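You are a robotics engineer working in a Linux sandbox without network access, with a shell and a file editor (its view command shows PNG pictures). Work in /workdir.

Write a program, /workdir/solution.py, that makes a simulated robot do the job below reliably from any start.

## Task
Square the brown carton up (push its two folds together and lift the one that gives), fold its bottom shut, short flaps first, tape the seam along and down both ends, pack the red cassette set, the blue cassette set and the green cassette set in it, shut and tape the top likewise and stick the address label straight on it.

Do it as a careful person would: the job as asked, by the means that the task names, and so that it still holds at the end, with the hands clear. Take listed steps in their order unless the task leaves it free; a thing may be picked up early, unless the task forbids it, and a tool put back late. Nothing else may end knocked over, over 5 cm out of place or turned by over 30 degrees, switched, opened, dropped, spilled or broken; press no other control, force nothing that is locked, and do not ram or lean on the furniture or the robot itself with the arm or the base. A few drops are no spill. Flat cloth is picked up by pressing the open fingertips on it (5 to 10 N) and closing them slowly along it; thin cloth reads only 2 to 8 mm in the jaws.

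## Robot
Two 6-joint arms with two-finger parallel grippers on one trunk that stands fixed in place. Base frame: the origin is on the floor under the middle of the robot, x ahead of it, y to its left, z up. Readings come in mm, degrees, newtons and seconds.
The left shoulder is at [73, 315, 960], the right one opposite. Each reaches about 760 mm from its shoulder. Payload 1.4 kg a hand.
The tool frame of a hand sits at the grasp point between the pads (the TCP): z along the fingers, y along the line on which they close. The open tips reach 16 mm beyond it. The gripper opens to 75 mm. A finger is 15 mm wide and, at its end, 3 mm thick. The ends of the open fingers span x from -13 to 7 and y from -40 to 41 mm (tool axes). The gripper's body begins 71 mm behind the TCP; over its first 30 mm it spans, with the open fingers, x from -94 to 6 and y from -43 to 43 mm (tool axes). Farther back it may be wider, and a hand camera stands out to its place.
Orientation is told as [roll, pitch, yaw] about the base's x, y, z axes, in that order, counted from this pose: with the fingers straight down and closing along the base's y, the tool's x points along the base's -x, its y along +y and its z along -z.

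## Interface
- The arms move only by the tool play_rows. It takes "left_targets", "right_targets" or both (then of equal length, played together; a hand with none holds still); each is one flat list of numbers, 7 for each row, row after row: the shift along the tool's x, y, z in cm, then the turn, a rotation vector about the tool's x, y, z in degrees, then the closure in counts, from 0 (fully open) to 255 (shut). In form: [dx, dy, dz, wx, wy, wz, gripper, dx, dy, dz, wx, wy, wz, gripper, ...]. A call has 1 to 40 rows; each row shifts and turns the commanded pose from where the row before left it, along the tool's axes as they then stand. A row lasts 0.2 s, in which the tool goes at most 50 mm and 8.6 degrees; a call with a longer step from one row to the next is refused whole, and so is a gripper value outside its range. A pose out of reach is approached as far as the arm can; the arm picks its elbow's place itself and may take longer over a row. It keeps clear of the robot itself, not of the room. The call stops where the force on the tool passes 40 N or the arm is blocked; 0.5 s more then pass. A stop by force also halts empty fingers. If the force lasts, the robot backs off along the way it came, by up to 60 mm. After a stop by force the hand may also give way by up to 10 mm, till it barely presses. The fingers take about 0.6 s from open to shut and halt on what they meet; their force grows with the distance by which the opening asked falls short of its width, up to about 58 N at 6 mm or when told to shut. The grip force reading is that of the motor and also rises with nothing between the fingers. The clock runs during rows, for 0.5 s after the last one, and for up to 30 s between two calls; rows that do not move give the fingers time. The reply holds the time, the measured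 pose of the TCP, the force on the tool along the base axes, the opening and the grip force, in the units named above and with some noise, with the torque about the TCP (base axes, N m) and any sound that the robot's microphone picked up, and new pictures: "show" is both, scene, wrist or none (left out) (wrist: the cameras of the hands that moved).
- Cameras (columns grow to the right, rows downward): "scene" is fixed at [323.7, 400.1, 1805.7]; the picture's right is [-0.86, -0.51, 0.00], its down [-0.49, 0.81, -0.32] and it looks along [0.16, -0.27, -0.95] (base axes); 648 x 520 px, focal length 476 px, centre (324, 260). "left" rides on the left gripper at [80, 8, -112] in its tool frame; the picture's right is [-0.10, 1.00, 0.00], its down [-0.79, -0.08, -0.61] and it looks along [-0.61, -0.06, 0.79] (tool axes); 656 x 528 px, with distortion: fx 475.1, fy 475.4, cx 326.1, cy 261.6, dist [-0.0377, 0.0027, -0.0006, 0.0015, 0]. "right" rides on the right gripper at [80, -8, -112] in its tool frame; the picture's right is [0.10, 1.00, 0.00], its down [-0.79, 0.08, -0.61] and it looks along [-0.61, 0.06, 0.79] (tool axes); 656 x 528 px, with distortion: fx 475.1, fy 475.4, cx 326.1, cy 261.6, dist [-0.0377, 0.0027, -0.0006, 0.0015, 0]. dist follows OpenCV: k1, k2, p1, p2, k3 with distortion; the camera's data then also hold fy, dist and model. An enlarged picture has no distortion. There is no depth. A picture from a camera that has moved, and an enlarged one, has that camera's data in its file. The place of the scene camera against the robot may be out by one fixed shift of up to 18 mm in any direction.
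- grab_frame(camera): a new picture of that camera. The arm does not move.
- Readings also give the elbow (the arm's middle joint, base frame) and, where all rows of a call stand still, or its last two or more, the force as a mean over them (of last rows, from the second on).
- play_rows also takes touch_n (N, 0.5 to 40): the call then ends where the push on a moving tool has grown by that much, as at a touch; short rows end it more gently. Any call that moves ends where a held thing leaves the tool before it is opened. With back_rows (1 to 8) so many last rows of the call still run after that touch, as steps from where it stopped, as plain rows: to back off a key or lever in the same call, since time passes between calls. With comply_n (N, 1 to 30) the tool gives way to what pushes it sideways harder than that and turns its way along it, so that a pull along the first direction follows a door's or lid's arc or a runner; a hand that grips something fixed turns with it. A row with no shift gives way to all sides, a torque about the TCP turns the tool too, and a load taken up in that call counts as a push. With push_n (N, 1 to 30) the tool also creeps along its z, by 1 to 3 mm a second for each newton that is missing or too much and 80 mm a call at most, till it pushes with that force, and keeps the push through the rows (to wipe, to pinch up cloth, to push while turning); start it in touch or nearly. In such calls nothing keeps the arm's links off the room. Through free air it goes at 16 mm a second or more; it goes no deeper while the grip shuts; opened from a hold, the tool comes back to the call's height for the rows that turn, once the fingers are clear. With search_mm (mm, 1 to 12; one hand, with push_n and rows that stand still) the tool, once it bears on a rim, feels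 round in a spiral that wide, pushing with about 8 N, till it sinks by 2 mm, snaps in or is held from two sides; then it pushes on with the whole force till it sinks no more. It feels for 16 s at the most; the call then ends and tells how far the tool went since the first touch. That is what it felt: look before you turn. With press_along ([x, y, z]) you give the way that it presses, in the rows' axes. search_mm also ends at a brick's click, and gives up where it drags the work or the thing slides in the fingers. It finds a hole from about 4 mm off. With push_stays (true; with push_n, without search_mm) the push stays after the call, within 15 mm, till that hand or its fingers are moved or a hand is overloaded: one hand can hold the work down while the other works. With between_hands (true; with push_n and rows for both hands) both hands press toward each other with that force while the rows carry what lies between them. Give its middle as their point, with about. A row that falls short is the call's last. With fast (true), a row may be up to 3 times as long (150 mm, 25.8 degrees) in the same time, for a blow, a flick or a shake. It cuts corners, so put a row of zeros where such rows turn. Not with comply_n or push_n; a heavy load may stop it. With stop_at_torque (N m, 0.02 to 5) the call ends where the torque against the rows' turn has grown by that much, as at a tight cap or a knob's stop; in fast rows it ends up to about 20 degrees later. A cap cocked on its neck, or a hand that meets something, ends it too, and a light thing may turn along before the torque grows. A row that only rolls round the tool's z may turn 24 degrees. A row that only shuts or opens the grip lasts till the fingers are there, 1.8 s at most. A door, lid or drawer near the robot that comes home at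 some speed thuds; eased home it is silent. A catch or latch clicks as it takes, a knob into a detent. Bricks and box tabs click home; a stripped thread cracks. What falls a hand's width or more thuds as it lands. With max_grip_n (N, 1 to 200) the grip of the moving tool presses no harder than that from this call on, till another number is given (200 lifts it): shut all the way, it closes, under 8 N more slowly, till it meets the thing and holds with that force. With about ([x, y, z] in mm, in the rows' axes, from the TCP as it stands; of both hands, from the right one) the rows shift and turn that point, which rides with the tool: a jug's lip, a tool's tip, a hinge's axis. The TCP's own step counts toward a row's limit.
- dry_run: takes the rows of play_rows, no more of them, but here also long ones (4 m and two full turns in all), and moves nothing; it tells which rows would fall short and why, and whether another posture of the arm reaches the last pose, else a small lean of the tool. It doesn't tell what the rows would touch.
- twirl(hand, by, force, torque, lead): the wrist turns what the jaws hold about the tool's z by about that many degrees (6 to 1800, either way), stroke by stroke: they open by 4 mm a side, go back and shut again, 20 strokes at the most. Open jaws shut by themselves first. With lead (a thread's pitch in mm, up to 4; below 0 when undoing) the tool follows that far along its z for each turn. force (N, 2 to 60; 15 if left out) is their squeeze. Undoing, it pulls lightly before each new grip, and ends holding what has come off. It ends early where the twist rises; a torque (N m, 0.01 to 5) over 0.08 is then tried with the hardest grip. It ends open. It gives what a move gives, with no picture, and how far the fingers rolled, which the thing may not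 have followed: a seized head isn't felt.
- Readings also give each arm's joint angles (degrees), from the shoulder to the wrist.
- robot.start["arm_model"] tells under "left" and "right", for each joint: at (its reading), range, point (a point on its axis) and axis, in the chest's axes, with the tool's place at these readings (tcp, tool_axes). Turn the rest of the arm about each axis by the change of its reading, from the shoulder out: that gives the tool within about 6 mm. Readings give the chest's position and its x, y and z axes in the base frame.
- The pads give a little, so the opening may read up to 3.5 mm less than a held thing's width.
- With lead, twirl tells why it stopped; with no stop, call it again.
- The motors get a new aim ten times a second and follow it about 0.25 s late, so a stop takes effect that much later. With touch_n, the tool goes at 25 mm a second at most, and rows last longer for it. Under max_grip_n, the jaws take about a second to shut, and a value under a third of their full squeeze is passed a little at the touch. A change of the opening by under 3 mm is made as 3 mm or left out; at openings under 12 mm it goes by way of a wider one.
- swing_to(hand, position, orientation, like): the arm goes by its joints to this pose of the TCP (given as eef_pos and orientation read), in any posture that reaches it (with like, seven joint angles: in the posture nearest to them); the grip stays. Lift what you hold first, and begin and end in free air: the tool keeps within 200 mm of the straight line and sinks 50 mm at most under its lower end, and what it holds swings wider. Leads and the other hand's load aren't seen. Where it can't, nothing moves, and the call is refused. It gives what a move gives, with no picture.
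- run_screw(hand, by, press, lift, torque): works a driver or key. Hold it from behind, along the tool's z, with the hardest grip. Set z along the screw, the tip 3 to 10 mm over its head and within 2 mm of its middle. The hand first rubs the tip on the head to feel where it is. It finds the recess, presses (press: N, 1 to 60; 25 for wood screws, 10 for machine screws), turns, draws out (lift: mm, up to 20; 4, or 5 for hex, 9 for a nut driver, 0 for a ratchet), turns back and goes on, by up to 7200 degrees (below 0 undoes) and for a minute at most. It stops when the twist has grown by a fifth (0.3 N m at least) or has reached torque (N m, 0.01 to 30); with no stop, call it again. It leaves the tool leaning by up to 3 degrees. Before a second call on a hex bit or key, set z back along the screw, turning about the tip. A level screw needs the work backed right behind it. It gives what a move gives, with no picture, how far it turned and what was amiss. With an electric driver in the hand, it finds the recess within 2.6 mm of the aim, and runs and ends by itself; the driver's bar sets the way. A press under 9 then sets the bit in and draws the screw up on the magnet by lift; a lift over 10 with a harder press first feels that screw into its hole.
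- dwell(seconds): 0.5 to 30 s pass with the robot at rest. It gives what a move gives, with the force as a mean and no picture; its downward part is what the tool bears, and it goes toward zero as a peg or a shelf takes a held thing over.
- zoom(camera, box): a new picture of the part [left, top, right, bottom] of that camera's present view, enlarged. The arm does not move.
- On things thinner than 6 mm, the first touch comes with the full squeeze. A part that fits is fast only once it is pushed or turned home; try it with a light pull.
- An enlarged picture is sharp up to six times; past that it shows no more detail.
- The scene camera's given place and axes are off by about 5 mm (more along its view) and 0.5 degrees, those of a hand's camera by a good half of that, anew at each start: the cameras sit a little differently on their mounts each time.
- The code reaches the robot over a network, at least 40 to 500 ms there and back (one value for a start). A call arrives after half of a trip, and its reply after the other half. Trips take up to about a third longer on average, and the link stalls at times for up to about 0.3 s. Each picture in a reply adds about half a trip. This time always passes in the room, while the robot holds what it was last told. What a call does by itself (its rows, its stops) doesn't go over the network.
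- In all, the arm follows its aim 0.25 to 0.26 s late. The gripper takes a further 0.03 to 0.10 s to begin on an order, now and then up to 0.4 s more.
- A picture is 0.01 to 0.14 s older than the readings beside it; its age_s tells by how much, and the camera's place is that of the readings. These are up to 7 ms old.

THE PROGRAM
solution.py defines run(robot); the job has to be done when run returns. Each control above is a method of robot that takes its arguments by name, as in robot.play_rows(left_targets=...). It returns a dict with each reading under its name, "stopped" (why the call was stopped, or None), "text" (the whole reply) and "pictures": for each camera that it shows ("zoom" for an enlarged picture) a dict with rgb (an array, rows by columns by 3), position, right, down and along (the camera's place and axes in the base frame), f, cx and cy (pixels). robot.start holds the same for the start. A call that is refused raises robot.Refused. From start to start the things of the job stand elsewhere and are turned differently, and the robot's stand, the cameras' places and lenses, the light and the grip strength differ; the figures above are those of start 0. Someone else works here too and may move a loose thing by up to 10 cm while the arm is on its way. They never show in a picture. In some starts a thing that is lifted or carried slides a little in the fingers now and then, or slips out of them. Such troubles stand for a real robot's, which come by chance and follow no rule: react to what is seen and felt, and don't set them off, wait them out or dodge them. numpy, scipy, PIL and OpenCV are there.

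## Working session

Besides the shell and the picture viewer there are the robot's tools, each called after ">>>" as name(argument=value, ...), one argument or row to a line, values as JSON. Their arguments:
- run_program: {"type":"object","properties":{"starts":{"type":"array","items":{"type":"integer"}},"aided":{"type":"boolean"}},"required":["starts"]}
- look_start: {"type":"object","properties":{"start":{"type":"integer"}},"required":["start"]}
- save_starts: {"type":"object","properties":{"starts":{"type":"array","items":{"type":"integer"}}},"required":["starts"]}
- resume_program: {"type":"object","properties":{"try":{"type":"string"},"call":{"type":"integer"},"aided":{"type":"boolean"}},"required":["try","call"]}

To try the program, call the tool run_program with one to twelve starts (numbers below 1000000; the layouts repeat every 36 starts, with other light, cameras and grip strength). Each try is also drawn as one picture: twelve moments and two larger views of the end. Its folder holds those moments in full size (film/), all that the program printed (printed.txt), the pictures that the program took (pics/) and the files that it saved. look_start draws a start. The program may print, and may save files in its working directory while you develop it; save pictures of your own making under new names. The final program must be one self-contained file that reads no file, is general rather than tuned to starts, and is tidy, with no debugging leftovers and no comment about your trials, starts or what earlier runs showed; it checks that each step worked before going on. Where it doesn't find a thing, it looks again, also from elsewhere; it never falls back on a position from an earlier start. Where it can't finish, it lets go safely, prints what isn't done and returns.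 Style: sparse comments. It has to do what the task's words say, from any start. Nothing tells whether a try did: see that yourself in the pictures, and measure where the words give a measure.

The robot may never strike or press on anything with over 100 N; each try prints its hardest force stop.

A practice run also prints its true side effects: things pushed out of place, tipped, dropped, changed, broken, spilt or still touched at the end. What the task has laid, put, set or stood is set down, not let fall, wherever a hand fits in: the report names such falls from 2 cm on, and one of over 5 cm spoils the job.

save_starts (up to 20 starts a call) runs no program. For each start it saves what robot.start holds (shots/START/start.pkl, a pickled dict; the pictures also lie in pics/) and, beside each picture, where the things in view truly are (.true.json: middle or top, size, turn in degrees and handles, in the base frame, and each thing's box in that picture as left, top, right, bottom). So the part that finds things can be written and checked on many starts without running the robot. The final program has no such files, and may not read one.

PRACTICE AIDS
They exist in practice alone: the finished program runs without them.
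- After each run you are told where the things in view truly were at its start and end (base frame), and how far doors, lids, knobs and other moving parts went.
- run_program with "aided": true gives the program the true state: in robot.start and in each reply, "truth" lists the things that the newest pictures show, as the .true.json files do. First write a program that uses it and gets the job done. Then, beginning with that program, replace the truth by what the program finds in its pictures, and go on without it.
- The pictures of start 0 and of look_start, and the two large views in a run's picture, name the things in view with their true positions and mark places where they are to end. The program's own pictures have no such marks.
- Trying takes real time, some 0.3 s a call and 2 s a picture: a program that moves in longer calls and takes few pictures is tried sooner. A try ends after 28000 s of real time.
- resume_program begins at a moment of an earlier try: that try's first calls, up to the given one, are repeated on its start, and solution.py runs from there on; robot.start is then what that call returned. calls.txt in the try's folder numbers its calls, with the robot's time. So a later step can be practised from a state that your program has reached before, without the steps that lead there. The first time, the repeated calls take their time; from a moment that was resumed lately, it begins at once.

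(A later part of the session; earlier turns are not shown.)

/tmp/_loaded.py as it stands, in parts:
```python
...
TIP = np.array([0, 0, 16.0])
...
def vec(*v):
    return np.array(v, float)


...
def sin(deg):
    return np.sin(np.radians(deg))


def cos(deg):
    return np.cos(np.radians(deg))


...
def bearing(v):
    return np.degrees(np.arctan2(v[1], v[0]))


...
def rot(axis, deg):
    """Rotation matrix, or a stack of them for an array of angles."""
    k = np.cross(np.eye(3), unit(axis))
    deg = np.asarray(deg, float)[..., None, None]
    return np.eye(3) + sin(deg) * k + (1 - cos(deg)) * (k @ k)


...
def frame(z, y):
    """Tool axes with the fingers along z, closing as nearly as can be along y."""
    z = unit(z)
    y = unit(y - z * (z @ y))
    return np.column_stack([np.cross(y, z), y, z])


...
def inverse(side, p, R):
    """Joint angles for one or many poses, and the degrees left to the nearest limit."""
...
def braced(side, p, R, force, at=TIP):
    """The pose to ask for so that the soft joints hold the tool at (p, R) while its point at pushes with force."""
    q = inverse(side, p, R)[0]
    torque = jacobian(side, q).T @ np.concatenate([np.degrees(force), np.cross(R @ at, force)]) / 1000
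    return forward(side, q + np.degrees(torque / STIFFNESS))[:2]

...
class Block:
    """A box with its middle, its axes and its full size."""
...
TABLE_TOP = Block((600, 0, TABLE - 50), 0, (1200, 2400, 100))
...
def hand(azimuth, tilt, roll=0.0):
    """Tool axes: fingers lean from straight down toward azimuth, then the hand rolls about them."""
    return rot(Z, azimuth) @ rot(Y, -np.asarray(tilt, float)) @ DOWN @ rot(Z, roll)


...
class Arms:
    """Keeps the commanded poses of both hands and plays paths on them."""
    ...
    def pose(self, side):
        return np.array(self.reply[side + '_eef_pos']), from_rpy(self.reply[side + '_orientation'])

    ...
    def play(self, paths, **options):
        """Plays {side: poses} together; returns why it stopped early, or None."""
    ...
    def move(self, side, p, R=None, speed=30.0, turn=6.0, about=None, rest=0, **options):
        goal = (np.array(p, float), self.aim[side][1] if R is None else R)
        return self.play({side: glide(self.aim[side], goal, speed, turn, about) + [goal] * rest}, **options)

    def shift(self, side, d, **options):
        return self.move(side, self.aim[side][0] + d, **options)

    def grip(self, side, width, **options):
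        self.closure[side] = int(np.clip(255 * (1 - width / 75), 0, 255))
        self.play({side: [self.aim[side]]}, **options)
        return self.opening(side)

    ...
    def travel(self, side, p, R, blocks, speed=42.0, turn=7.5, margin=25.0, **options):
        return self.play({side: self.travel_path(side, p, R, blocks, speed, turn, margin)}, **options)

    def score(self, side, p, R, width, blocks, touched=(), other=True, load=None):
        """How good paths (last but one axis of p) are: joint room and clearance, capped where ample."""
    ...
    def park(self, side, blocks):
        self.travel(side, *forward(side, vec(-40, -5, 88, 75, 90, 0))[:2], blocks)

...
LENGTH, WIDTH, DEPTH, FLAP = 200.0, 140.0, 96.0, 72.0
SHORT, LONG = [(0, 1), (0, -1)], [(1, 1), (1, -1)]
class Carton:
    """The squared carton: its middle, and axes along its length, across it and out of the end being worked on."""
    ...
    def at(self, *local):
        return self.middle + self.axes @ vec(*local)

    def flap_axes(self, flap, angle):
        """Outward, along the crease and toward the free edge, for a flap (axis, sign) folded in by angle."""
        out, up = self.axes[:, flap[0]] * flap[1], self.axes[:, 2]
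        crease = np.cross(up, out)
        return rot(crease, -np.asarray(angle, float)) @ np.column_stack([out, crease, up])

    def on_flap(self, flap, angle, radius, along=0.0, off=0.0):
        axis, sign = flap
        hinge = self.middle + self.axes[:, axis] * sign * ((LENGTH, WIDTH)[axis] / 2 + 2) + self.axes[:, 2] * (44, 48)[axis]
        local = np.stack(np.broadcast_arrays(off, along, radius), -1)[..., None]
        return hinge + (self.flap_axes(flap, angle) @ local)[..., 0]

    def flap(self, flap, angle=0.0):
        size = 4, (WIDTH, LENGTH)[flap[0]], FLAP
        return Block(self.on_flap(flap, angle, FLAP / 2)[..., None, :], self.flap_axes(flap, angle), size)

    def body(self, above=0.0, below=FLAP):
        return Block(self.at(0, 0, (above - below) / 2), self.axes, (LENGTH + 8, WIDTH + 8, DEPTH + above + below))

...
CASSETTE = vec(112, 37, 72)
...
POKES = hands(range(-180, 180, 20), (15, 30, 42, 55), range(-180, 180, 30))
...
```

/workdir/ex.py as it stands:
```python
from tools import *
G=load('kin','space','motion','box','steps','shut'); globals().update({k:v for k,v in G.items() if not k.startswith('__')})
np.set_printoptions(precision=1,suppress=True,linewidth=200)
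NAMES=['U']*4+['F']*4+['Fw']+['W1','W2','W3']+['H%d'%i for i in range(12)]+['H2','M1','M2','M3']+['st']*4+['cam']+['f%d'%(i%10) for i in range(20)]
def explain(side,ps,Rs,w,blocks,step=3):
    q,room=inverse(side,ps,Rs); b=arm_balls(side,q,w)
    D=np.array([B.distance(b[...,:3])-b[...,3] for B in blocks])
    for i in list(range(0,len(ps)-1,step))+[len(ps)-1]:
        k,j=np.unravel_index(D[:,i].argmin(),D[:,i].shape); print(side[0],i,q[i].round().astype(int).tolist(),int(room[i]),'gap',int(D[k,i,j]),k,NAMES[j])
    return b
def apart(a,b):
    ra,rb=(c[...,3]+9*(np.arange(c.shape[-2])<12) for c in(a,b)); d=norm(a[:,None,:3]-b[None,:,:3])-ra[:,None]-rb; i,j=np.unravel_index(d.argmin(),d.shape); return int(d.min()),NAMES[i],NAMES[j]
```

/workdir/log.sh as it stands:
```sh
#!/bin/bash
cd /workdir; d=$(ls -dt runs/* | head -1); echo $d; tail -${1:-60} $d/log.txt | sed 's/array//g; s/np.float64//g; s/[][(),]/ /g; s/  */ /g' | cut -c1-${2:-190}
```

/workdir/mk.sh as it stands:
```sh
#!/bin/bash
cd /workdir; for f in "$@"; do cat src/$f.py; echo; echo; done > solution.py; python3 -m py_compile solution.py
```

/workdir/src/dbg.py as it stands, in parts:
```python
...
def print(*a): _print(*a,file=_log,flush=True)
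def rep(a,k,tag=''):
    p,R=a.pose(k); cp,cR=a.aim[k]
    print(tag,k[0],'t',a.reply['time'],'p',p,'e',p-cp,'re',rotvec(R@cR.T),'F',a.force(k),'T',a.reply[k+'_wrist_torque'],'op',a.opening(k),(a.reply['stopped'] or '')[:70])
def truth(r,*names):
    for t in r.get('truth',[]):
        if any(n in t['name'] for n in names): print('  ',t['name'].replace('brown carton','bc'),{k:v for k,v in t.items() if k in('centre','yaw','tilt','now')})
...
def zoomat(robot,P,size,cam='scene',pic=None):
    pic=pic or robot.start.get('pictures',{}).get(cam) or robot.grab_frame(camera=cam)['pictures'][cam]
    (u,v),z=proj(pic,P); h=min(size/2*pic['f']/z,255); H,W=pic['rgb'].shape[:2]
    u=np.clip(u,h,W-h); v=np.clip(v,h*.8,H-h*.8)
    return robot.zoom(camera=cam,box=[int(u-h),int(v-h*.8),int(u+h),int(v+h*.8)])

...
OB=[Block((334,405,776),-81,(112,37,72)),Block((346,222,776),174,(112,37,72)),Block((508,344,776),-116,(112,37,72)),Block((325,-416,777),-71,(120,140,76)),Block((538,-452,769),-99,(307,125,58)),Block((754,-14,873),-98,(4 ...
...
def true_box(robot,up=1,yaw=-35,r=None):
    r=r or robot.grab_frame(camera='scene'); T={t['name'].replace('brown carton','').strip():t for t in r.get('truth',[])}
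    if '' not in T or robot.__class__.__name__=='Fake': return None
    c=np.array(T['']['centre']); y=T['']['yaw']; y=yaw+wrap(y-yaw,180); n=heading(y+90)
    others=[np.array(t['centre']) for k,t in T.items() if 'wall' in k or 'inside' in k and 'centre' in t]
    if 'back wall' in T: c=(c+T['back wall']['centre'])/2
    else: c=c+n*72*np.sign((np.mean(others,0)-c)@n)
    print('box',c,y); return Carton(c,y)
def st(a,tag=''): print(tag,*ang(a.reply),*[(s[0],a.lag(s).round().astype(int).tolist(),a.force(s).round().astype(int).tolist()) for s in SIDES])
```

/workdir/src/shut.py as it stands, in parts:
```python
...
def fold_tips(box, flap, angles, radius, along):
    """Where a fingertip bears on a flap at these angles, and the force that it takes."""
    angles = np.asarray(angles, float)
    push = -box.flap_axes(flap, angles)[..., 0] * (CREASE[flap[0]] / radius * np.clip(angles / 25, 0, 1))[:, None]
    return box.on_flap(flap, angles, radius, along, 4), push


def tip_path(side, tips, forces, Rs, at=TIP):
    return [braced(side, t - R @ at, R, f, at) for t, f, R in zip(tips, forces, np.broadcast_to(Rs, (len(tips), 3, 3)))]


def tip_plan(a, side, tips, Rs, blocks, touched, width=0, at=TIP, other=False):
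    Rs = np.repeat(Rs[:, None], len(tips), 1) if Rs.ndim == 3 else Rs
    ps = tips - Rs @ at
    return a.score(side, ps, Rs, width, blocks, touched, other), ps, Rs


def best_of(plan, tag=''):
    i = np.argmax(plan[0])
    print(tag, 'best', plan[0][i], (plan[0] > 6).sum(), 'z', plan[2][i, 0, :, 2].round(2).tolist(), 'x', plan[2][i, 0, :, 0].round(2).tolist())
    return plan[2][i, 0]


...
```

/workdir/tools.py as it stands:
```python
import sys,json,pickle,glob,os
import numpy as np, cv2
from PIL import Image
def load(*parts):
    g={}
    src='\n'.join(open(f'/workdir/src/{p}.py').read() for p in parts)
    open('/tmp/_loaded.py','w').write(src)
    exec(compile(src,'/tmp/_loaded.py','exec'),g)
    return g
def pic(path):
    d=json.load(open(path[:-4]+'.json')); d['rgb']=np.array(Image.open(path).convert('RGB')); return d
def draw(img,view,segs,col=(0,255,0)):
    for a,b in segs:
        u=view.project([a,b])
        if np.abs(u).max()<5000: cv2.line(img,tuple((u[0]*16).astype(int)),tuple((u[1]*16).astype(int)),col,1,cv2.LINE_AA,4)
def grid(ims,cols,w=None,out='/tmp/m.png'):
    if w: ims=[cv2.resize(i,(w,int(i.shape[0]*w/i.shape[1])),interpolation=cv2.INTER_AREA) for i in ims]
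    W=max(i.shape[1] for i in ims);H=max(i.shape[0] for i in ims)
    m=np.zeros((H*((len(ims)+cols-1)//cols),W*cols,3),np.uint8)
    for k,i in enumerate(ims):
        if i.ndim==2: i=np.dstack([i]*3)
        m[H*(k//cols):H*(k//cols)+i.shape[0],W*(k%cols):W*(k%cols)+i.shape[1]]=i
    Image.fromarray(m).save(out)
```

>>> resume_program(
  try="038_start13",
  call=122,
  aided=true,
)

```text
start 13: the program ran to its end; ended at 274 s after 17 calls; force stops 0; side effects: none; picture: runs/042_start13/film.png
truly, at the start (base frame, mm): brown carton middle [487.0, 71.0, 742.0], turned -88.0 degrees; cassette set middle [334.0, 405.0, 776.0], turned -81.0 degrees; brown carton inside top [444.0, 70.0, 813.0], turned -88.0 degrees; cassette set middle [346.0, 212.0, 776.0], turned 174.0 degrees; cassette set middle [508.0, 344.0, 776.0], turned -116.0 degrees; address label middle [305.0, -424.0, 815.0], turned -71.0 degrees; brown carton back bottom flap middle [408.0, -72.0, 751.0], turned to 0.0 degrees (shut 90.0, open 0.0); brown carton front bottom flap middle [403.0, 68.0, 742.0], turned to 0.0 degrees (shut 90.0, open 0.0); brown carton left bottom flap middle [406.0, 98.0, 748.0], turned to 0.0 degrees (shut 90.0, open 0.0); brown carton back wall middle [492.0, -68.0, 751.0], turned to 178.0 degrees (shut 90.0, open 0.0); brown carton left wall middle [485.0, 102.0, 748.0], turned to 2.0 degrees (shut 90.0, open 0.0); brown carton back top flap middle [576.0, -65.0, 751.0], turned to 0.0 degrees (shut 90.0, open 0.0); brown carton front top flap middle [570.0, 75.0, 742.0], turned to 0.0 degrees (shut 90.0, open 0.0); brown carton left top flap middle [565.0, 105.0, 748.0], turned to 0.0 degrees (shut 90.0, open 0.0); label feeder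 middle [330.0, -416.0, 777.0], turned -71.0 degrees
truly, at the end (base frame, mm): brown carton middle [413.0, -131.0, 859.0], turned -15.0 degrees; cassette set middle [334.0, 405.0, 776.0], turned -81.0 degrees; brown carton inside top [432.0, -62.0, 901.0], turned -15.0 degrees; cassette set middle [419.0, 514.0, 776.0], turned -90.0 degrees; cassette set middle [496.0, 496.0, 776.0], turned -91.0 degrees; address label middle [305.0, -424.0, 815.0], turned -71.0 degrees; brown carton back bottom flap middle [453.0, 11.0, 943.0], turned to -6.1 degrees (shut 90.0, open 0.0); brown carton back wall middle [452.0, 7.0, 859.0], turned to 90.4 degrees (shut 90.0, open 0.0); brown carton right bottom flap middle [501.0, -80.0, 921.0], turned to 59.8 degrees (shut 90.0, open 0.0); brown carton front bottom flap middle [413.0, -132.0, 943.0], turned to -0.9 degrees (shut 90.0, open 0.0); brown carton left bottom flap middle [365.0, -44.0, 920.0], turned to 62.1 degrees (shut 90.0, open 0.0); brown carton right wall middle [531.0, -88.0, 859.0], turned to 89.6 degrees (shut 90.0, open 0.0); brown carton left wall middle [334.0, -35.0, 859.0], turned to 89.6 degrees (shut 90.0, open 0.0); brown carton back top flap middle [451.0, 7.0, 775.0], turned to 0.5 degrees (shut 90.0, open 0.0); brown carton front top flap middle [414.0, -130.0, 775.0], turned to 1.4 degrees (shut 90.0, open 0.0); brown carton right top flap middle [531.0, -89.0, 779.0], turned to -0.0 degrees (shut 90.0, open 0.0)
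truly, parts that move: brown carton back bottom flap turns from 90 (shut) to 0 (open) degrees: 0 at the start, -6.1 to 0 on the way, -6.1 at the end; brown carton front bottom flap turns from 90 (shut) to 0 (open) degrees: 0 at the start, -0.9 to 0.8 on the way, -0.9 at the end; brown carton left bottom flap turns from 90 (shut) to 0 (open) degrees: 0 at the start, 0 to 115.8 on the way, 62.1 at the end; brown carton back wall turns from 90 (shut) to 0 (open) degrees: 178 at the start, 90.3 to 178 on the way, 90.4 at the end; brown carton left wall turns from 90 (shut) to 0 (open) degrees: 2 at the start, 2 to 89.7 on the way, 89.6 at the end; brown carton back top flap turns from 90 (shut) to 0 (open) degrees: 0 at the start, 0 to 1.1 on the way, 0.5 at the end; brown carton front top flap turns from 90 (shut) to 0 (open) degrees: 0 at the start, -0.4 to 3.4 on the way, 1.4 at the end; brown carton left top flap turns from 90 (shut) to 0 (open) degrees: 0 at the start, 0 to 0 on the way, 0 at the end
```

```bash
cd /workdir; ./log.sh 24 200
```

```text
runs/042_start13
box 466.5 -25. 859. -35.0
right 8.4 0.2 0.2 -1. 
pair 3.511212793600793 5.039295401813933 8.410283912633039 17.67746765575689
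 0.6 -0.5 -0.6 -0.8 -0.5 -0.4 
short W 87.0 Bb:-4 Lb:66 Rb:58 424.0 -84.0 859.0 -35.0 90 'l' -1 0 -4 -2 2 4 'r' -3 2 -1 0 0 1 
short W 87.2 Bb:-4 Lb:116 Rb:70 427.0 -89.0 859.0 -35.0 90 'l' -9 9 -19 0 -1 5 'r' -5 3 -2 0 -2 1 
short W 87.3 Bb:-4 Lb:116 Rb:99 Ft:1 427.0 -89.0 859.0 -35.0 90 'l' -9 9 -19 0 0 5 'r' -3 3 -2 -2 -1 2 
right tip 3.7 -27.8 40.8 
released W 87.2 Bb:-4 Lb:99 Rb:99 426.0 -87.0 859.0 -35.0 90 'l' -1 -1 1 0 0 -1 'r' -1 2 -2 -1 -1 3 
L1 best 14.265887680256142 9 z -0.14 -0.81 -0.57 x -0.1 -0.56 0.82 
L1 W 87.3 Lb:100 Rb:100 423.0 -92.0 859.0 -35.0 87 'l' -2 -5 2 0 2 0 'r' 2 6 -2 -1 -2 4 
L1 W 87.2 Bb:-4 Lb:103 Rb:104 Ft:3 413.0 -106.0 857.0 -34.0 81 'l' -4 -6 0 0 2 1 'r' 8 10 -1 -1 -3 5 
right off W 87.1 Bb:-6 Lb:62 Rb:60 Ft:2 413.0 -122.0 859.0 -17.0 90 'l' -2 -4 0 -1 0 -1 'r' -1 1 0 -2 -1 0 
L1 W 87.1 Bb:-6 Lb:62 Rb:60 Ft:2 412.0 -124.0 859.0 -17.0 90 'l' 0 -3 -2 0 0 0 'r' -1 1 0 -1 -1 -1 
L2 best 15.0 147 z 0.51 0.43 -0.74 x -0.57 -0.48 -0.67 
L2 W 89.6 Bb:-6 Lb:62 Rb:60 Ft:1 413.0 -131.0 859.0 -15.0 90 'l' 0 -3 -1 -1 0 0 'r' 2 2 1 -1 -1 1 
L2 W 89.6 Bb:-6 Lb:62 Rb:60 413.0 -131.0 859.0 -15.0 90 'l' 0 -3 -1 -1 0 0 'r' 2 0 -1 0 0 1 
```

```bash
cd /workdir
tail -19 runs/042_start13/calls.txt | head -10
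cat > src/x5.py <<'E'
def run(robot):
    a=Arms(robot); B=[OB[0],Block((419,514,776),90,CASSETTE),Block((496,496,776),90,CASSETTE)]+OB[3:]+[TABLE_TOP]
    box=true_box(robot) or Carton((467,-28,859),-35)
    length, across = box.axes[:, 0], box.axes[:, 1]
    first,second=(1,1),(1,-1); upright=[box.flap(f) for f in LONG]
    if robot.__class__.__name__=='Fake':
        S=rot(length,17)@frame(-Z,-length); a.closure['right']=0; a.travel('right',box.on_flap((0,1),97,62,-25,4)-S@vec(0,-39,16),S,B)
    angles=np.arange(0,71,7.); ps=[];Rs=[];keys=[]
    for along,rad,lean,flip in itertools.product((60,75),(40,50),range(30,91,10),(1,-1)):
        ps.append(box.on_flap(first,angles,rad,along)); Rs.append(box.flap_axes(first,angles)@rot(X,180-lean)@rot(Z,90*flip)); keys.append((along,rad,lean,flip))
    ps,Rs=np.array(ps),np.array(Rs)
    near=ps[:,:1]-np.outer((0,30,60),(1,1,1))*Rs[:,:1,:,2]
    sc=np.minimum(a.score('left',ps,Rs,6,B+[box.flap(second)],[box.body()]),a.score('left',near,np.repeat(Rs[:,:1],3,1),40,B+[box.body(),box.flap(second)]))
    for i in np.argsort(-sc)[:8]: print(keys[i],sc[i],Rs[i,0,:,2])
    i=np.argmax(sc); ps,Rs=ps[i],Rs[i]
    a.closure['left']=120
    a.travel('left',ps[0]-Rs[0][:,2]*60,Rs[0],B+upright+[box.body()])
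    a.move('left',ps[0],speed=15); a.grip('left',0,max_grip_n=30,show='scene'); st(a,'pinch')
    path=[braced('left',p,R,-Z*3,np.zeros(3)) for p,R in zip(ps,Rs)]
    for part in (slice(0,4),slice(4,8),slice(8,11)):
        a.play({'left':path[part]},show='scene'); st(a,'L1')
    a.shift('right', Z * 25 - across * 3, speed=8)
    a.shift('right', Z * 75 - across * 15, show='scene'); st(a, 'right off')
    angles = vec(-18, -8, 0, 10, 20, 30, 40, 50, 60, 70, 80, 92)
    rt, rf = fold_tips(box, second, angles, 55, -20)
    R = best_of(tip_plan(a, 'right', rt, POKES, B, [box.flap(second, angles), box.body()], other=True), 'L2')
    rp = tip_path('right', rt, rf, R)
    lp=[braced('left',ps[-1],Rs[-1],-Z*3-f*vec(1,1,0),np.zeros(3)) for f in rf]
    a.closure['right'] = 255
    a.travel('right', *rp[0], B + [box.flap(second), box.body()])
    for part in (slice(0,4),slice(4, 7), slice(7, 12)):
        a.play({'right': rp[part],'left':lp[part]}, show='scene'); st(a, 'L2')
    zoomat(robot,box.middle+Z*50,350)
E
./mk.sh kin space motion box steps shut dbg x5; time PARK=1 python3 fake.py 13; cat log.txt
```

```text
121 240.0 s play_rows
122 241.4 s play_rows
123 241.6 s grab_frame
124 244.3 s play_rows
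125 246.2 s play_rows
126 248.2 s play_rows
127 250.0 s play_rows
128 251.3 s play_rows
129 252.9 s play_rows
130 259.5 s play_rows
(75, 50, 80, -1) 6.829568494432976 [ 0.8 -0.6 -0.2]
(75, 40, 80, -1) 5.486026943156787 [ 0.8 -0.6 -0.2]
(60, 40, 80, -1) 2.4041310259041975 [ 0.8 -0.6 -0.2]
(60, 50, 90, -1) -0.9619052513098154 [ 0.8 -0.6  0. ]
(60, 40, 90, -1) -2.1023873274581604 [ 0.8 -0.6  0. ]
(75, 40, 70, -1) -2.1344827060133107 [ 0.8 -0.5 -0.3]
(60, 50, 80, -1) -2.852306746549152 [ 0.8 -0.6 -0.2]
(75, 50, 90, -1) -3.4466407428741093 [ 0.8 -0.6  0. ]
L2 best 15.0 116 z [0.26, 0.0, -0.97] x [-0.48, 0.87, -0.13]
real	0m4.229s
user	0m1.809s
sys	0m0.281s
```

>>> resume_program(
  try="042_start13",
  call=129,
  aided=true,
)

```text
start 13: the program crashed; ended at 268 s after 9 calls; force stops 0; side effects: post carton back bottom is still touched; picture: runs/043_start13/film.png
truly, at the start (base frame, mm): brown carton middle [487.0, 71.0, 742.0], turned -88.0 degrees; cassette set middle [334.0, 405.0, 776.0], turned -81.0 degrees; brown carton inside top [444.0, 70.0, 813.0], turned -88.0 degrees; cassette set middle [346.0, 212.0, 776.0], turned 174.0 degrees; cassette set middle [508.0, 344.0, 776.0], turned -116.0 degrees; address label middle [305.0, -424.0, 815.0], turned -71.0 degrees; brown carton back bottom flap middle [408.0, -72.0, 751.0], turned to 0.0 degrees (shut 90.0, open 0.0); brown carton front bottom flap middle [403.0, 68.0, 742.0], turned to 0.0 degrees (shut 90.0, open 0.0); brown carton left bottom flap middle [406.0, 98.0, 748.0], turned to 0.0 degrees (shut 90.0, open 0.0); brown carton back wall middle [492.0, -68.0, 751.0], turned to 178.0 degrees (shut 90.0, open 0.0); brown carton left wall middle [485.0, 102.0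, 748.0], turned to 2.0 degrees (shut 90.0, open 0.0); brown carton back top flap middle [576.0, -65.0, 751.0], turned to 0.0 degrees (shut 90.0, open 0.0); brown carton front top flap middle [570.0, 75.0, 742.0], turned to 0.0 degrees (shut 90.0, open 0.0); brown carton left top flap middle [565.0, 105.0, 748.0], turned to 0.0 degrees (shut 90.0, open 0.0); label feeder middle [330.0, -416.0, 777.0], turned -71.0 degrees
truly, at the end (base frame, mm): brown carton middle [427.0, -89.0, 859.0], turned -37.0 degrees; cassette set middle [334.0, 405.0, 776.0], turned -81.0 degrees; brown carton inside top [470.0, -32.0, 901.0], turned -37.0 degrees; cassette set middle [419.0, 514.0, 776.0], turned -90.0 degrees; cassette set middle [496.0, 496.0, 776.0], turned -91.0 degrees; brown carton left bottom flap middle [419.0, 5.0, 905.0], turned to 87.5 degrees (shut 90.0, open 0.0); brown carton front bottom flap middle [427.0, -89.0, 943.0], turned to -0.3 degrees (shut 90.0, open 0.0); brown carton left wall middle [391.0, 28.0, 859.0], turned to 87.2 degrees (shut 90.0, open 0.0); brown carton back bottom flap middle [498.0, -5.0, 919.0], turned to 71.1 degrees (shut 90.0, open 0.0); brown carton back wall middle [518.0, 22.0, 859.0], turned to 92.8 degrees (shut 90.0, open 0.0); brown carton right bottom flap middle [526.0, -72.0, 904.0], turned to 89.1 degrees (shut 90.0, open 0.0); brown carton left top flap middle [391.0, 28.0, 779.0], turned to 0.0 degrees (shut 90.0, open 0.0); brown carton back top flap middle [518.0, 21.0, 775.0], turned to 0.7 degrees (shut 90.0, open 0.0); brown carton right wall middle [554.0, -95.0, 859.0], turned to 87.2 degrees (shut 90.0, open 0.0); leaflet middle [754.0, -14.0, 873.0], turned -98.0 degrees; label feeder middle [330.0, -416.0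, 777.0], turned -71.0 degrees
truly, parts that move: brown carton back bottom flap turns from 90 (shut) to 0 (open) degrees: 0 at the start, -4.3 to 71.1 on the way, 71.1 at the end; brown carton front bottom flap turns from 90 (shut) to 0 (open) degrees: 0 at the start, -0.3 to 0.8 on the way, -0.3 at the end; brown carton left bottom flap turns from 90 (shut) to 0 (open) degrees: 0 at the start, 0 to 115.8 on the way, 87.5 at the end; brown carton back wall turns from 90 (shut) to 0 (open) degrees: 178 at the start, 92.2 to 178 on the way, 92.8 at the end; brown carton left wall turns from 90 (shut) to 0 (open) degrees: 2 at the start, 2 to 87.8 on the way, 87.2 at the end; brown carton back top flap turns from 90 (shut) to 0 (open) degrees: 0 at the start, 0 to 1.3 on the way, 0.7 at the end; brown carton front top flap turns from 90 (shut) to 0 (open) degrees: 0 at the start, 0 to 0 on the way, 0 at the end; brown carton left top flap turns from 90 (shut) to 0 (open) degrees: 0 at the start, 0 to 0 on the way, 0 at the end
Traceback (most recent call last):
  File "solution.py", line 866, in run
    a.travel('right', *rp[0], B + [box.flap(second), box.body()])
    ~~~~~~~~^^^^^^^^^^^^^^^^^^^^^^^^^^^^^^^^^^^^^^^^^^^^^^^^^^^^^
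  File "solution.py", line 354, in travel
    return self.play({side: self.travel_path(side, p, R, blocks, speed, turn, margin)}, **options)
                            ~~~~~~~~~~~~~~~~^^^^^^^^^^^^^^^^^^^^^^^^^^^^^^^^^^^^^^^^^
  File "solution.py", line 342, in travel_path
    raise Trouble(f'the {side} arm cannot get to its place')
<run_path>.Trouble: the right arm cannot get to its place
```

```bash
cd /workdir; ./log.sh 24 200 | grep -v "^ *[67]"
```

```text
runs/043_start13
box 470. -30.5 859. -35.0
pinch W 87.8 Lb:98 Rb:99 Bt:1 427.0 -86.0 859.0 -36.0 90 'l' 3 0 0 -1 0 0 'r' 0 0 0 -1 -1 3 
L1 W 87.7 Bb:20 Lb:98 Rb:99 426.0 -86.0 859.0 -36.0 90 'l' -2 1 -14 -1 1 5 'r' 1 0 0 -1 -1 2 
L1 W 87.2 Bb:49 Lb:99 Rb:99 426.0 -88.0 859.0 -37.0 90 'l' -2 -2 -15 -2 3 4 'r' 0 1 0 0 -1 2 
L1 W 87.2 Bb:71 Lb:99 Rb:99 426.0 -88.0 859.0 -37.0 90 'l' -2 -4 -17 -3 4 5 'r' 0 1 0 1 -2 3 
right off W 87.2 Bb:71 Lb:88 Rb:89 427.0 -89.0 859.0 -37.0 90 'l' -2 -4 -16 -2 2 4 'r' -1 -1 2 1 0 0 
L2 best 15.0 132 z 0.26 0.0 -0.97 x -0.0 -1.0 -0.0 
```

```bash
cd /workdir
ls runs/031_start13/pics | tr '\n' ' '; cat g2.py | head -30; python3 -c "
import json,glob
seen=set()
for f in sorted(glob.glob('shots/*/pics/*.true.json')):
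    for t in json.load(open(f))['things']:
        if 'gun' in t['name'] or 'tape' in t['name']:
            if t['name'] not in seen: print(f,t); seen.add(t['name'])
"
```

```text
000_left.json 000_left.png 000_right.json 000_right.png 000_scene.json 000_scene.png 001_right.json 001_right.png 002_right.json 002_right.png 004_zoom.json 004_zoom.png 005_right.json 005_right.png 007_zoom.json 007_zoom.png 008_right.json 008_right.png from tools import *
G=load('kin','cam'); globals().update({k:G[k] for k in('View','heading','Z','vec')})
P=pickle.load(open('runs/031_start13/gun.pkl','rb'))
g=vec(538,-452,0); u=heading(-99); v=np.cross(Z,u); S=3
ims=[]
for k,z in((0,796),(1,796),(1,742)):
    V=View(P[k]); uu,vv=np.meshgrid(np.arange(-165,165,1/S),np.arange(75,-75,-1/S))
    px=V.project(g+uu[...,None]*u+vv[...,None]*v+Z*z).astype(np.float32)
    im=cv2.remap(V.rgb,px[...,0],px[...,1],cv2.INTER_CUBIC); im=(255*(im/255.)**0.65).astype(np.uint8)
    for a in range(-160,161,20):
        cv2.line(im,((a+165)*S,0),((a+165)*S,8),(0,255,0)); cv2.putText(im,str(a),((a+165)*S-12,22),0,.4,(0,255,0))
        for b in range(-60,61,20): cv2.circle(im,((a+165)*S,(75-b)*S),1,(0,255,255),-1)
    for b in range(-60,61,20): cv2.putText(im,str(b),(0,(75-b)*S+4),0,.4,(0,255,0))
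    ims.append(im)
grid(ims,1)
shots/11/pics/000_left.true.json {'name': 'red tape gun', 'centre': [638.0, -336.0, 769.0], 'size': [307.0, 125.0, 58.0], 'yaw': -103.0, 'tilt': 0, 'foot_top_z': [740.0, 798.0], 'handles': [[643.0, -241.0, 769.0]]}
```

```bash
cd /workdir; python3 - <<'E'
from tools import *
ims=[(255*(np.array(Image.open(f'runs/031_start13/pics/{n}.png').convert('RGB'))/255.)**.65).astype(np.uint8) for n in('002_right','004_zoom','005_right','007_zoom','008_right','001_right')]
grid(ims,3,600)
E
```

```text
(no output)
```

View /tmp/m.png

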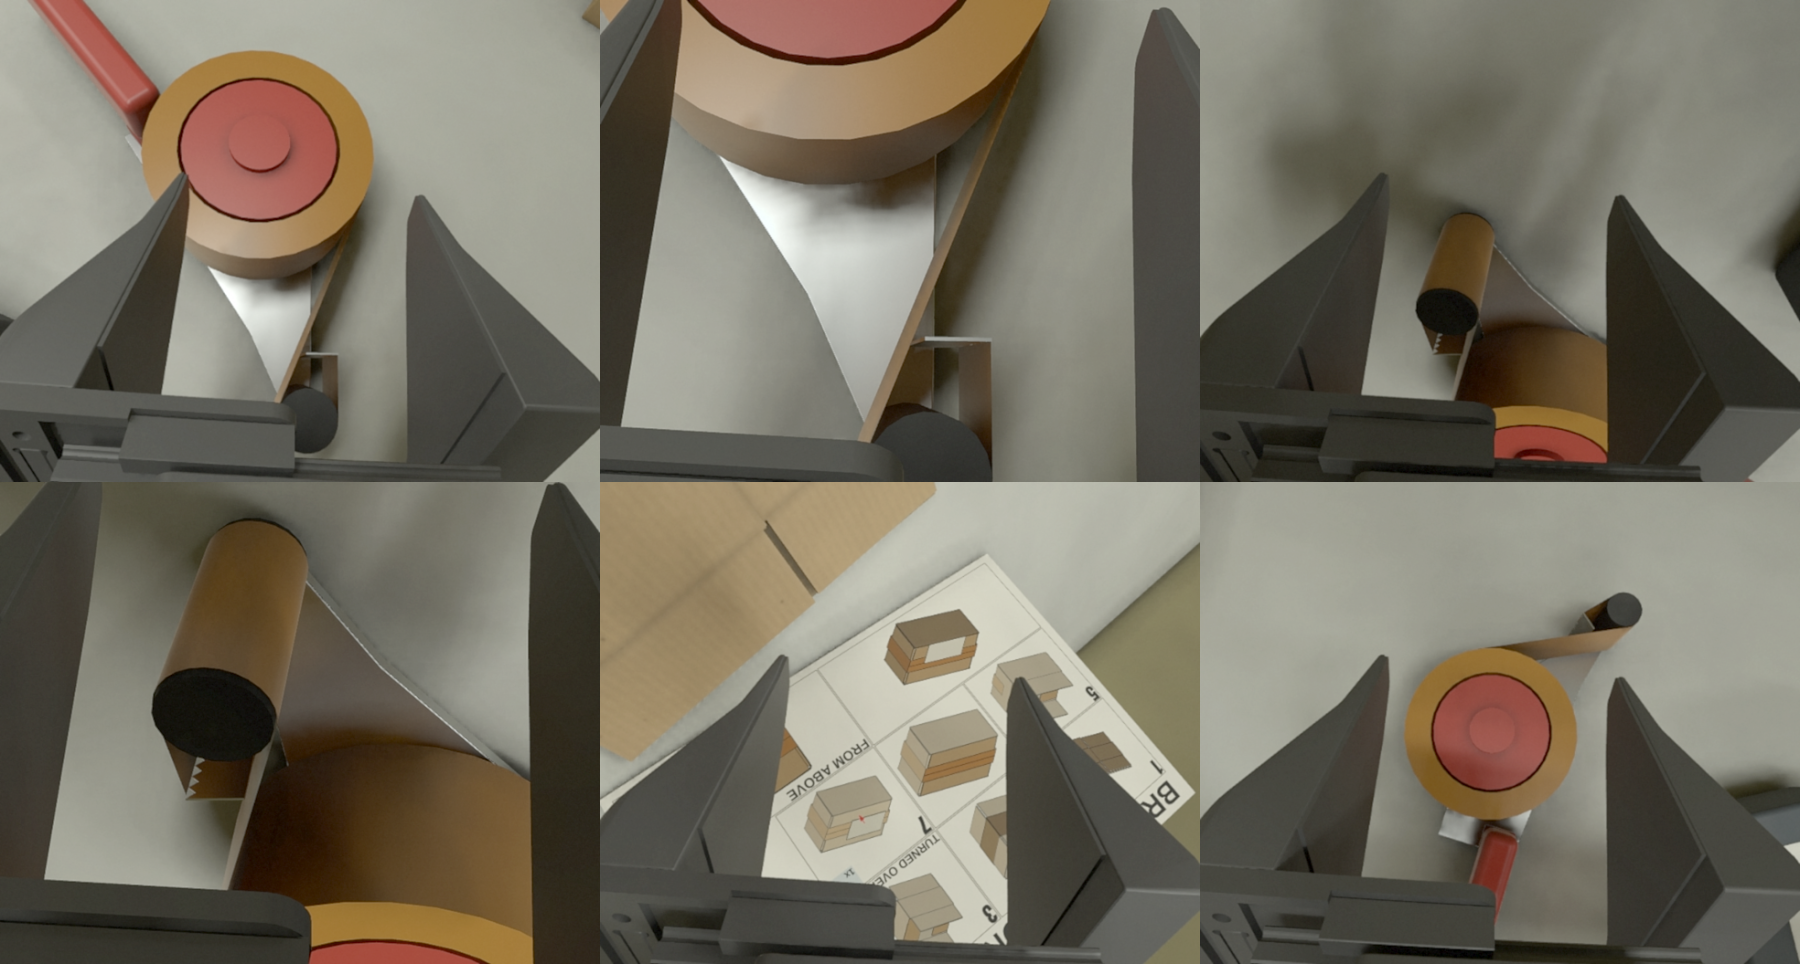

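```bash
cd /workdir; tail -3 runs/043_start13/calls.txt
cat > src/tape.py <<'E'
ROLLER = 12.0
GUN_BALLS = np.array([(0, 0, z, 13) for z in (-16, 0, 16)] + [(x, 36, 0, 15) for x in (-170, -225, -255, -282)]
                     + [(-99 + 28 * cos(t), 59 + 28 * sin(t), 0, 30) for t in range(0, 360, 45)]
                     + [(-25, 20, 0, 28), (-50, 30, 0, 28), (-145, 70, -20, 12)])


def gun_grip(back, slant, flip):
    """The tool's pose in the gun's frame: origin in the roller, x toward the nose, y toward the roll."""
    return vec(-back, 36, 0), frame(vec(sin(slant), 0, -cos(slant)), Y * flip)


def gun_pose(box, along, height, tilt, side=0.0):
    """The gun upright over the seam with its handle raised by tilt."""
    length = box.axes[:, 0]
    return box.at(along, side, DEPTH / 2 + 1.5 + height), np.column_stack([length, Z, np.cross(length, Z)]) @ rot(Z, -tilt)


def holding(pose, grip):
    return pose[0] + pose[1] @ grip[0], pose[1] @ grip[1]
E
cat > src/x5.py <<'E'
def run(robot):
    a=Arms(robot); B=[OB[0],Block((419,514,776),90,CASSETTE),Block((496,496,776),90,CASSETTE)]+OB[3:]+[TABLE_TOP]
    box=true_box(robot) or Carton((472,-33,859),-37)
    length, across = box.axes[:, 0], box.axes[:, 1]
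    first,second=(1,1),(1,-1)
    if robot.__class__.__name__=='Fake':
        a.closure['left']=255; a.travel('left',box.on_flap(first,70,50,75),box.flap_axes(first,70)@rot(X,100)@rot(Z,-90),B)
    angles = vec(-18, -8, 0, 10, 20, 30, 40, 50, 60, 70, 80, 92)
    rt, rf = fold_tips(box, second, angles, 55, 10)
    R = best_of(tip_plan(a, 'right', rt, POKES, B, [box.flap(second, angles), box.body()], other=True), 'L2')
    rp = tip_path('right', rt, rf, R)
    lp=[braced('left',*a.aim['left'],-Z*2-f*vec(1,1,0),np.zeros(3)) for f in rf]
    a.grip('right',0)
    a.travel('right', *rp[0], B + [box.flap(second), box.body()])
    for part in (slice(0,4),slice(4, 7), slice(7, 12)):
        a.play({'right': rp[part],'left':lp[part]}, show='scene'); st(a, 'L2')
    back=[(box.on_flap(first,t,50,75),box.flap_axes(first,t)@rot(X,100)@rot(Z,-90)) for t in (65,58,50,42)]
    a.play({'left':back},show='scene'); st(a,'back')
    a.grip('left',25); a.shift('left',-a.aim['left'][1][:,2]*60,show='scene'); st(a,'out')
    angles=vec(15,30,45,60,70,80,86,92)
    lt,lf=fold_tips(box,first,angles,46,40); finger=vec(0,26,16)
    Rs=np.array([frame(length*sin(t)-Z*cos(t),across) for t in (20,30,40,50)])
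    R=best_of(tip_plan(a,'left',lt,Rs,B,[box.body(),box.flap(first,angles)],50,finger,other=True),'hold')
    path=tip_path('left',lt,lf,R,finger)
    a.grip('left',50); a.travel('left',*path[0],B+[box.body(),box.flap(first,40)])
    a.play({'left':path},show='scene'); st(a,'hold')
    a.shift('right',Z*40,speed=10)
    a.move('left',*braced('left',box.at(-40,0,49.5)-R@TIP,R,-Z*12),show='scene'); st(a,'held')
    a.park('right',B+[box.body()]); zoomat(robot,box.middle+Z*50,350); robot.grab_frame(camera='left')
E
./mk.sh kin space motion box steps shut tape dbg x5; time PARK=1 python3 fake.py 13; cat log.txt
cat > /tmp/d.py <<'E'
import sys; sys.path.insert(0,'/workdir')
from ex import *
exec(open('/workdir/src/tape.py').read())
gun=(vec(538,-452,769)+rot(Z,-99)@vec(142,-51,0),rot(Z,-99))
for top in (859,788):
  box=Carton((472,-33,top),-37)
  P=[gun_pose(box,*k) for k in((140,-40,80),(116,-40,80),(116,12,80),(0,12,65),(-116,12,35),(-116,-45,35),(-116,-45,55))]
  for sl in(-20,0,20,40):
    for f in(1,-1):
      g=gun_grip(190,sl,f); H=[holding(p,g) for p in [gun]+P]; q,room=inverse('right',np.array([h[0] for h in H]),np.array([h[1] for h in H]))
      print(top,sl,f,room.round(),'toolx.nose',g[1][0,0].round(1),q[2].round(),q[-2].round())
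E
python3 /tmp/d.py
```

```text
136 264.8 s play_rows
137 266.3 s play_rows
138 267.4 s play_rows
L2 best 15.0 123 z [0.24, 0.09, -0.97] x [-0.96, 0.18, -0.22]
hold best 5.130989310016316 0 z [0.61, -0.46, -0.64] x [-0.51, 0.39, -0.77]
859 -20 1 [ 16. -51. -53. -53. -48.  -9. -11. -30.] toolx.nose -0.9 [   9.   50.  106.  -94.   46. -171.] [ 53.  36. 141. -99.  74. 127.]
859 -20 -1 [23.  4.  3. 13. 15. 15. -1.  1.] toolx.nose 0.9 [  8.  32. 115. -85.  45.  10.] [ 67.  21. 147. -89.  87. -56.]
859 0 1 [ 24. -52. -52. -52. -37.  -7.  -7. -27.] toolx.nose -1.0 [  8.  31. 115. -56.  45. 170.] [ 62.  22. 147. -79.  99. 125.]
859 0 -1 [26. 42. 45. 45. 49. 41. 25. 36.] toolx.nose 1.0 [ 10.  18. 110. -38.  47. -10.] [ 75.  13. 140. -63. 112. -55.]
859 20 1 [ 26. -34. -35. -35. -32. -13. -13. -31.] toolx.nose -0.9 [  9.  19. 108. -12.  52. 153.] [ 71.  11. 142. -49. 124. 131.]
859 20 -1 [23. 50. 54. 41. 68. 45. 45. 53.] toolx.nose 0.9 [ 13.  18.  91.   5.  56. -25.] [ 80.  13. 125. -32. 133. -46.]
859 40 1 [ 21. -24. -26. -26. -33. -32. -32. -42.] toolx.nose -0.8 [ 11.  19.  90.  25.  65. 144.] [ 78.   9. 126.  -7. 143. 150.]
859 40 -1 [14. 16. 22.  5. 43. 32. 32. 53.] toolx.nose 0.8 [ 17.  29.  61.  43.  69. -31.] [ 82.  21. 100.  10. 146. -26.]
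788 -20 1 [ 16. -51. -53. -53. -48. -14. -25. -30.] toolx.nose -0.9 [   9.   63.  102. -103.   46. -171.] [  53.   55.  136. -113.   74.  127.]
788 -20 -1 [ 23.  -9. -10.  -1.  -4.  -5. -20. -20.] toolx.nose 0.9 [  8.  44. 116. -98.  45.  10.] [  67.   41.  145. -108.   87.  -56.]
788 0 1 [ 24. -52. -52. -52. -37.  -7.  -9. -27.] toolx.nose -1.0 [  8.  43. 116. -69.  45. 170.] [ 62.  42. 145. -97.  99. 125.]
788 0 -1 [26. 36. 34. 45. 38. 21.  6. 18.] toolx.nose 1.0 [ 10.  27. 117. -54.  47. -10.] [ 75.  29. 142. -82. 112. -55.]
788 20 1 [ 26. -34. -35. -35. -32. -13. -13. -31.] toolx.nose -0.9 [  9.  27. 115. -27.  52. 153.] [ 71.  28. 145. -69. 124. 131.]
788 20 -1 [23. 52. 54. 54. 54. 45. 39. 43.] toolx.nose 0.9 [ 13.  21. 103. -10.  56. -25.] [ 80.  24. 130. -49. 133. -46.]
788 40 1 [ 21. -24. -26. -26. -33. -32. -32. -42.] toolx.nose -0.8 [ 11.  23. 102.  10.  65. 144.] [ 78.  20. 132. -24. 143. 150.]
788 40 -1 [14. 35. 42. 28. 68. 32. 32. 53.] toolx.nose 0.8 [ 17.  27.  80.  26.  69. -31.] [ 82.  28. 108.  -4. 146. -26.]
real	0m1.864s
user	0m1.648s
sys	0m0.225s
```

```bash
cd /workdir; python3 - <<'E'
s=open('/workdir/src/x5.py').read()
s=s.replace("angles, 55, 10)","angles, 55, 25)")
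s+='''    gun=(vec(538,-452,769)+rot(Z,-99)@vec(142,-51,0),rot(Z,-99)); g=gun_grip(178,18,-1); p,R=holding(gun,g)
    B2=B[:4]+B[5:]+[box.body()]
    a.closure['right']=70; a.travel('right',p+Z*70,R,B+[box.body()],show='wrist')
    a.move('right',p,speed=15,show='wrist'); print('grip',a.grip('right',0,max_grip_n=200)); rep(a,'right')
    a.shift('right',Z*30,speed=8,show='scene'); rep(a,'right'); truth(a.reply,'gun')
    a.shift('right',Z*120,speed=15,rest=3,show='both'); rep(a,'right'); truth(a.reply,'gun')
    zoomat(robot,gun[0]+Z*100+Y*100,450)
'''
open('/workdir/src/x5.py','w').write(s)
E
./mk.sh kin space motion box steps shut tape dbg x5; time PARK=1 python3 fake.py 13; cat log.txt
```

```text
L2 best 15.0 128 z [0.24, 0.09, -0.97] x [-0.16, -0.98, -0.13]
hold best -12.538338008480764 0 z [0.61, -0.46, -0.64] x [-0.51, 0.39, -0.77]Traceback (most recent call last):
  File "/workdir/fake.py", line 38, in <module>
    g['run'](Fake(sys.argv[1]))
    ~~~~~~~~^^^^^^^^^^^^^^^^^^^
  File "solution.py", line 882, in run
    a.grip('left',50); a.travel('left',*path[0],B+[box.body(),box.flap(first,40)])
                       ~~~~~~~~^^^^^^^^^^^^^^^^^^^^^^^^^^^^^^^^^^^^^^^^^^^^^^^^^^^
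  File "solution.py", line 354, in travel
    return self.play({side: self.travel_path(side, p, R, blocks, speed, turn, margin)}, **options)
                            ~~~~~~~~~~~~~~~~^^^^^^^^^^^^^^^^^^^^^^^^^^^^^^^^^^^^^^^^^
  File "solution.py", line 342, in travel_path
    raise Trouble(f'the {side} arm cannot get to its place')
Trouble: the left arm cannot get to its place

real	0m1.487s
user	0m1.388s
sys	0m0.236s
```

```bash
cd /workdir; python3 - <<'E'
s=open('/workdir/src/x5.py').read()
s=s.replace("rt, POKES, B,","rt, hand(bearing(across)+15,42)[None], B,").replace("angles, 55, 25)","angles, 55, 40)").replace("angles,46,40)","angles,46,50)").replace("box.at(-40,0,49.5)","box.at(-50,0,49.5)")
open('/workdir/src/x5.py','w').write(s)
E
./mk.sh kin space motion box steps shut tape dbg x5; time PARK=1 python3 fake.py 13; cat log.txt
```

```text
L2 best 15.0 1 z [0.25, 0.62, -0.74] x [-0.28, -0.69, -0.67]
hold best 9.513521995658325 1 z [0.61, -0.46, -0.64] x [-0.51, 0.39, -0.77]
grip 74.9
real	0m0.737s
user	0m0.833s
sys	0m0.070s
```

>>> resume_program(
  try="043_start13",
  call=138,
  aided=true,
)

```text
start 13: the program ran to its end; ended at 306 s after 23 calls; force stops 0; side effects: post carton left bottom is still touched; post carton back bottom is still touched; post gun is still touched; picture: runs/044_start13/film.png
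truly, at the start (base frame, mm): brown carton middle [487.0, 71.0, 742.0], turned -88.0 degrees; cassette set middle [334.0, 405.0, 776.0], turned -81.0 degrees; brown carton inside top [444.0, 70.0, 813.0], turned -88.0 degrees; cassette set middle [346.0, 212.0, 776.0], turned 174.0 degrees; cassette set middle [508.0, 344.0, 776.0], turned -116.0 degrees; address label middle [305.0, -424.0, 815.0], turned -71.0 degrees; brown carton back bottom flap middle [408.0, -72.0, 751.0], turned to 0.0 degrees (shut 90.0, open 0.0); brown carton front bottom flap middle [403.0, 68.0, 742.0], turned to 0.0 degrees (shut 90.0, open 0.0); brown carton left bottom flap middle [406.0, 98.0, 748.0], turned to 0.0 degrees (shut 90.0, open 0.0); brown carton back wall middle [492.0, -68.0, 751.0], turned to 178.0 degrees (shut 90.0, open 0.0); brown carton left wall middle [485.0, 102.0, 748.0], turned to 2.0 degrees (shut 90.0, open 0.0); brown carton back top flap middle [576.0, -65.0, 751.0], turned to 0.0 degrees (shut 90.0, open 0.0); brown carton front top flap middle [570.0, 75.0, 742.0], turned to 0.0 degrees (shut 90.0, open 0.0); brown carton left top flap middle [565.0, 105.0, 748.0], turned to 0.0 degrees (shut 90.0, open 0.0); label feeder middle [330.0, -416.0, 777.0], turned -71.0 degrees
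truly, at the end (base frame, mm): brown carton middle [466.0, -78.0, 858.0], turned -7.0 degrees; cassette set middle [334.0, 405.0, 776.0], turned -81.0 degrees; brown carton inside top [475.0, -7.0, 901.0], turned -7.0 degrees; cassette set middle [419.0, 514.0, 776.0], turned -90.0 degrees; cassette set middle [496.0, 496.0, 776.0], turned -91.0 degrees; address label middle [305.0, -424.0, 815.0], turned -71.0 degrees; brown carton left bottom flap middle [412.0, -1.0, 902.0], turned to 90.6 degrees (shut 90.0, open 0.0); brown carton back bottom flap middle [486.0, 28.0, 906.0], turned to 90.4 degrees (shut 90.0, open 0.0); red tape gun middle [547.0, -446.0, 909.0], turned -98.0 degrees; brown carton left wall middle [377.0, 5.0, 858.0], turned to 87.2 degrees (shut 90.0, open 0.0); brown carton front bottom flap middle [467.0, -77.0, 942.0], turned to 1.4 degrees (shut 90.0, open 0.0); brown carton back wall middle [490.0, 64.0, 859.0], turned to 92.8 degrees (shut 90.0, open 0.0); brown carton right bottom flap middle [544.0, -13.0, 903.0], turned to 90.0 degrees (shut 90.0, open 0.0); brown carton left top flap middle [377.0, 5.0, 778.0], turned to 0.0 degrees (shut 90.0, open 0.0); brown carton right wall middle [579.0, -19.0, 858.0], turned to 87.2 degrees (shut 90.0, open 0.0); brown carton back top flap middle [490.0, 69.0, 775.0], turned to -7.5 degrees (shut 90.0, open 0.0)
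truly, parts that move: brown carton back bottom flap turns from 90 (shut) to 0 (open) degrees: 0 at the start, -4.3 to 90.4 on the way, 90.4 at the end; brown carton front bottom flap turns from 90 (shut) to 0 (open) degrees: 0 at the start, -0.3 to 9.7 on the way, 1.4 at the end; brown carton left bottom flap turns from 90 (shut) to 0 (open) degrees: 0 at the start, 0 to 98.7 on the way, 90.6 at the end; brown carton back wall turns from 90 (shut) to 0 (open) degrees: 178 at the start, 92.2 to 178 on the way, 92.8 at the end; brown carton left wall turns from 90 (shut) to 0 (open) degrees: 2 at the start, 2 to 87.8 on the way, 87.2 at the end; brown carton back top flap turns from 90 (shut) to 0 (open) degrees: 0 at the start, -7.5 to 1.3 on the way, -7.5 at the end; brown carton front top flap turns from 90 (shut) to 0 (open) degrees: 0 at the start, -6.7 to 8.4 on the way, 8.4 at the end; brown carton left top flap turns from 90 (shut) to 0 (open) degrees: 0 at the start, 0 to 0 on the way, 0 at the end
```

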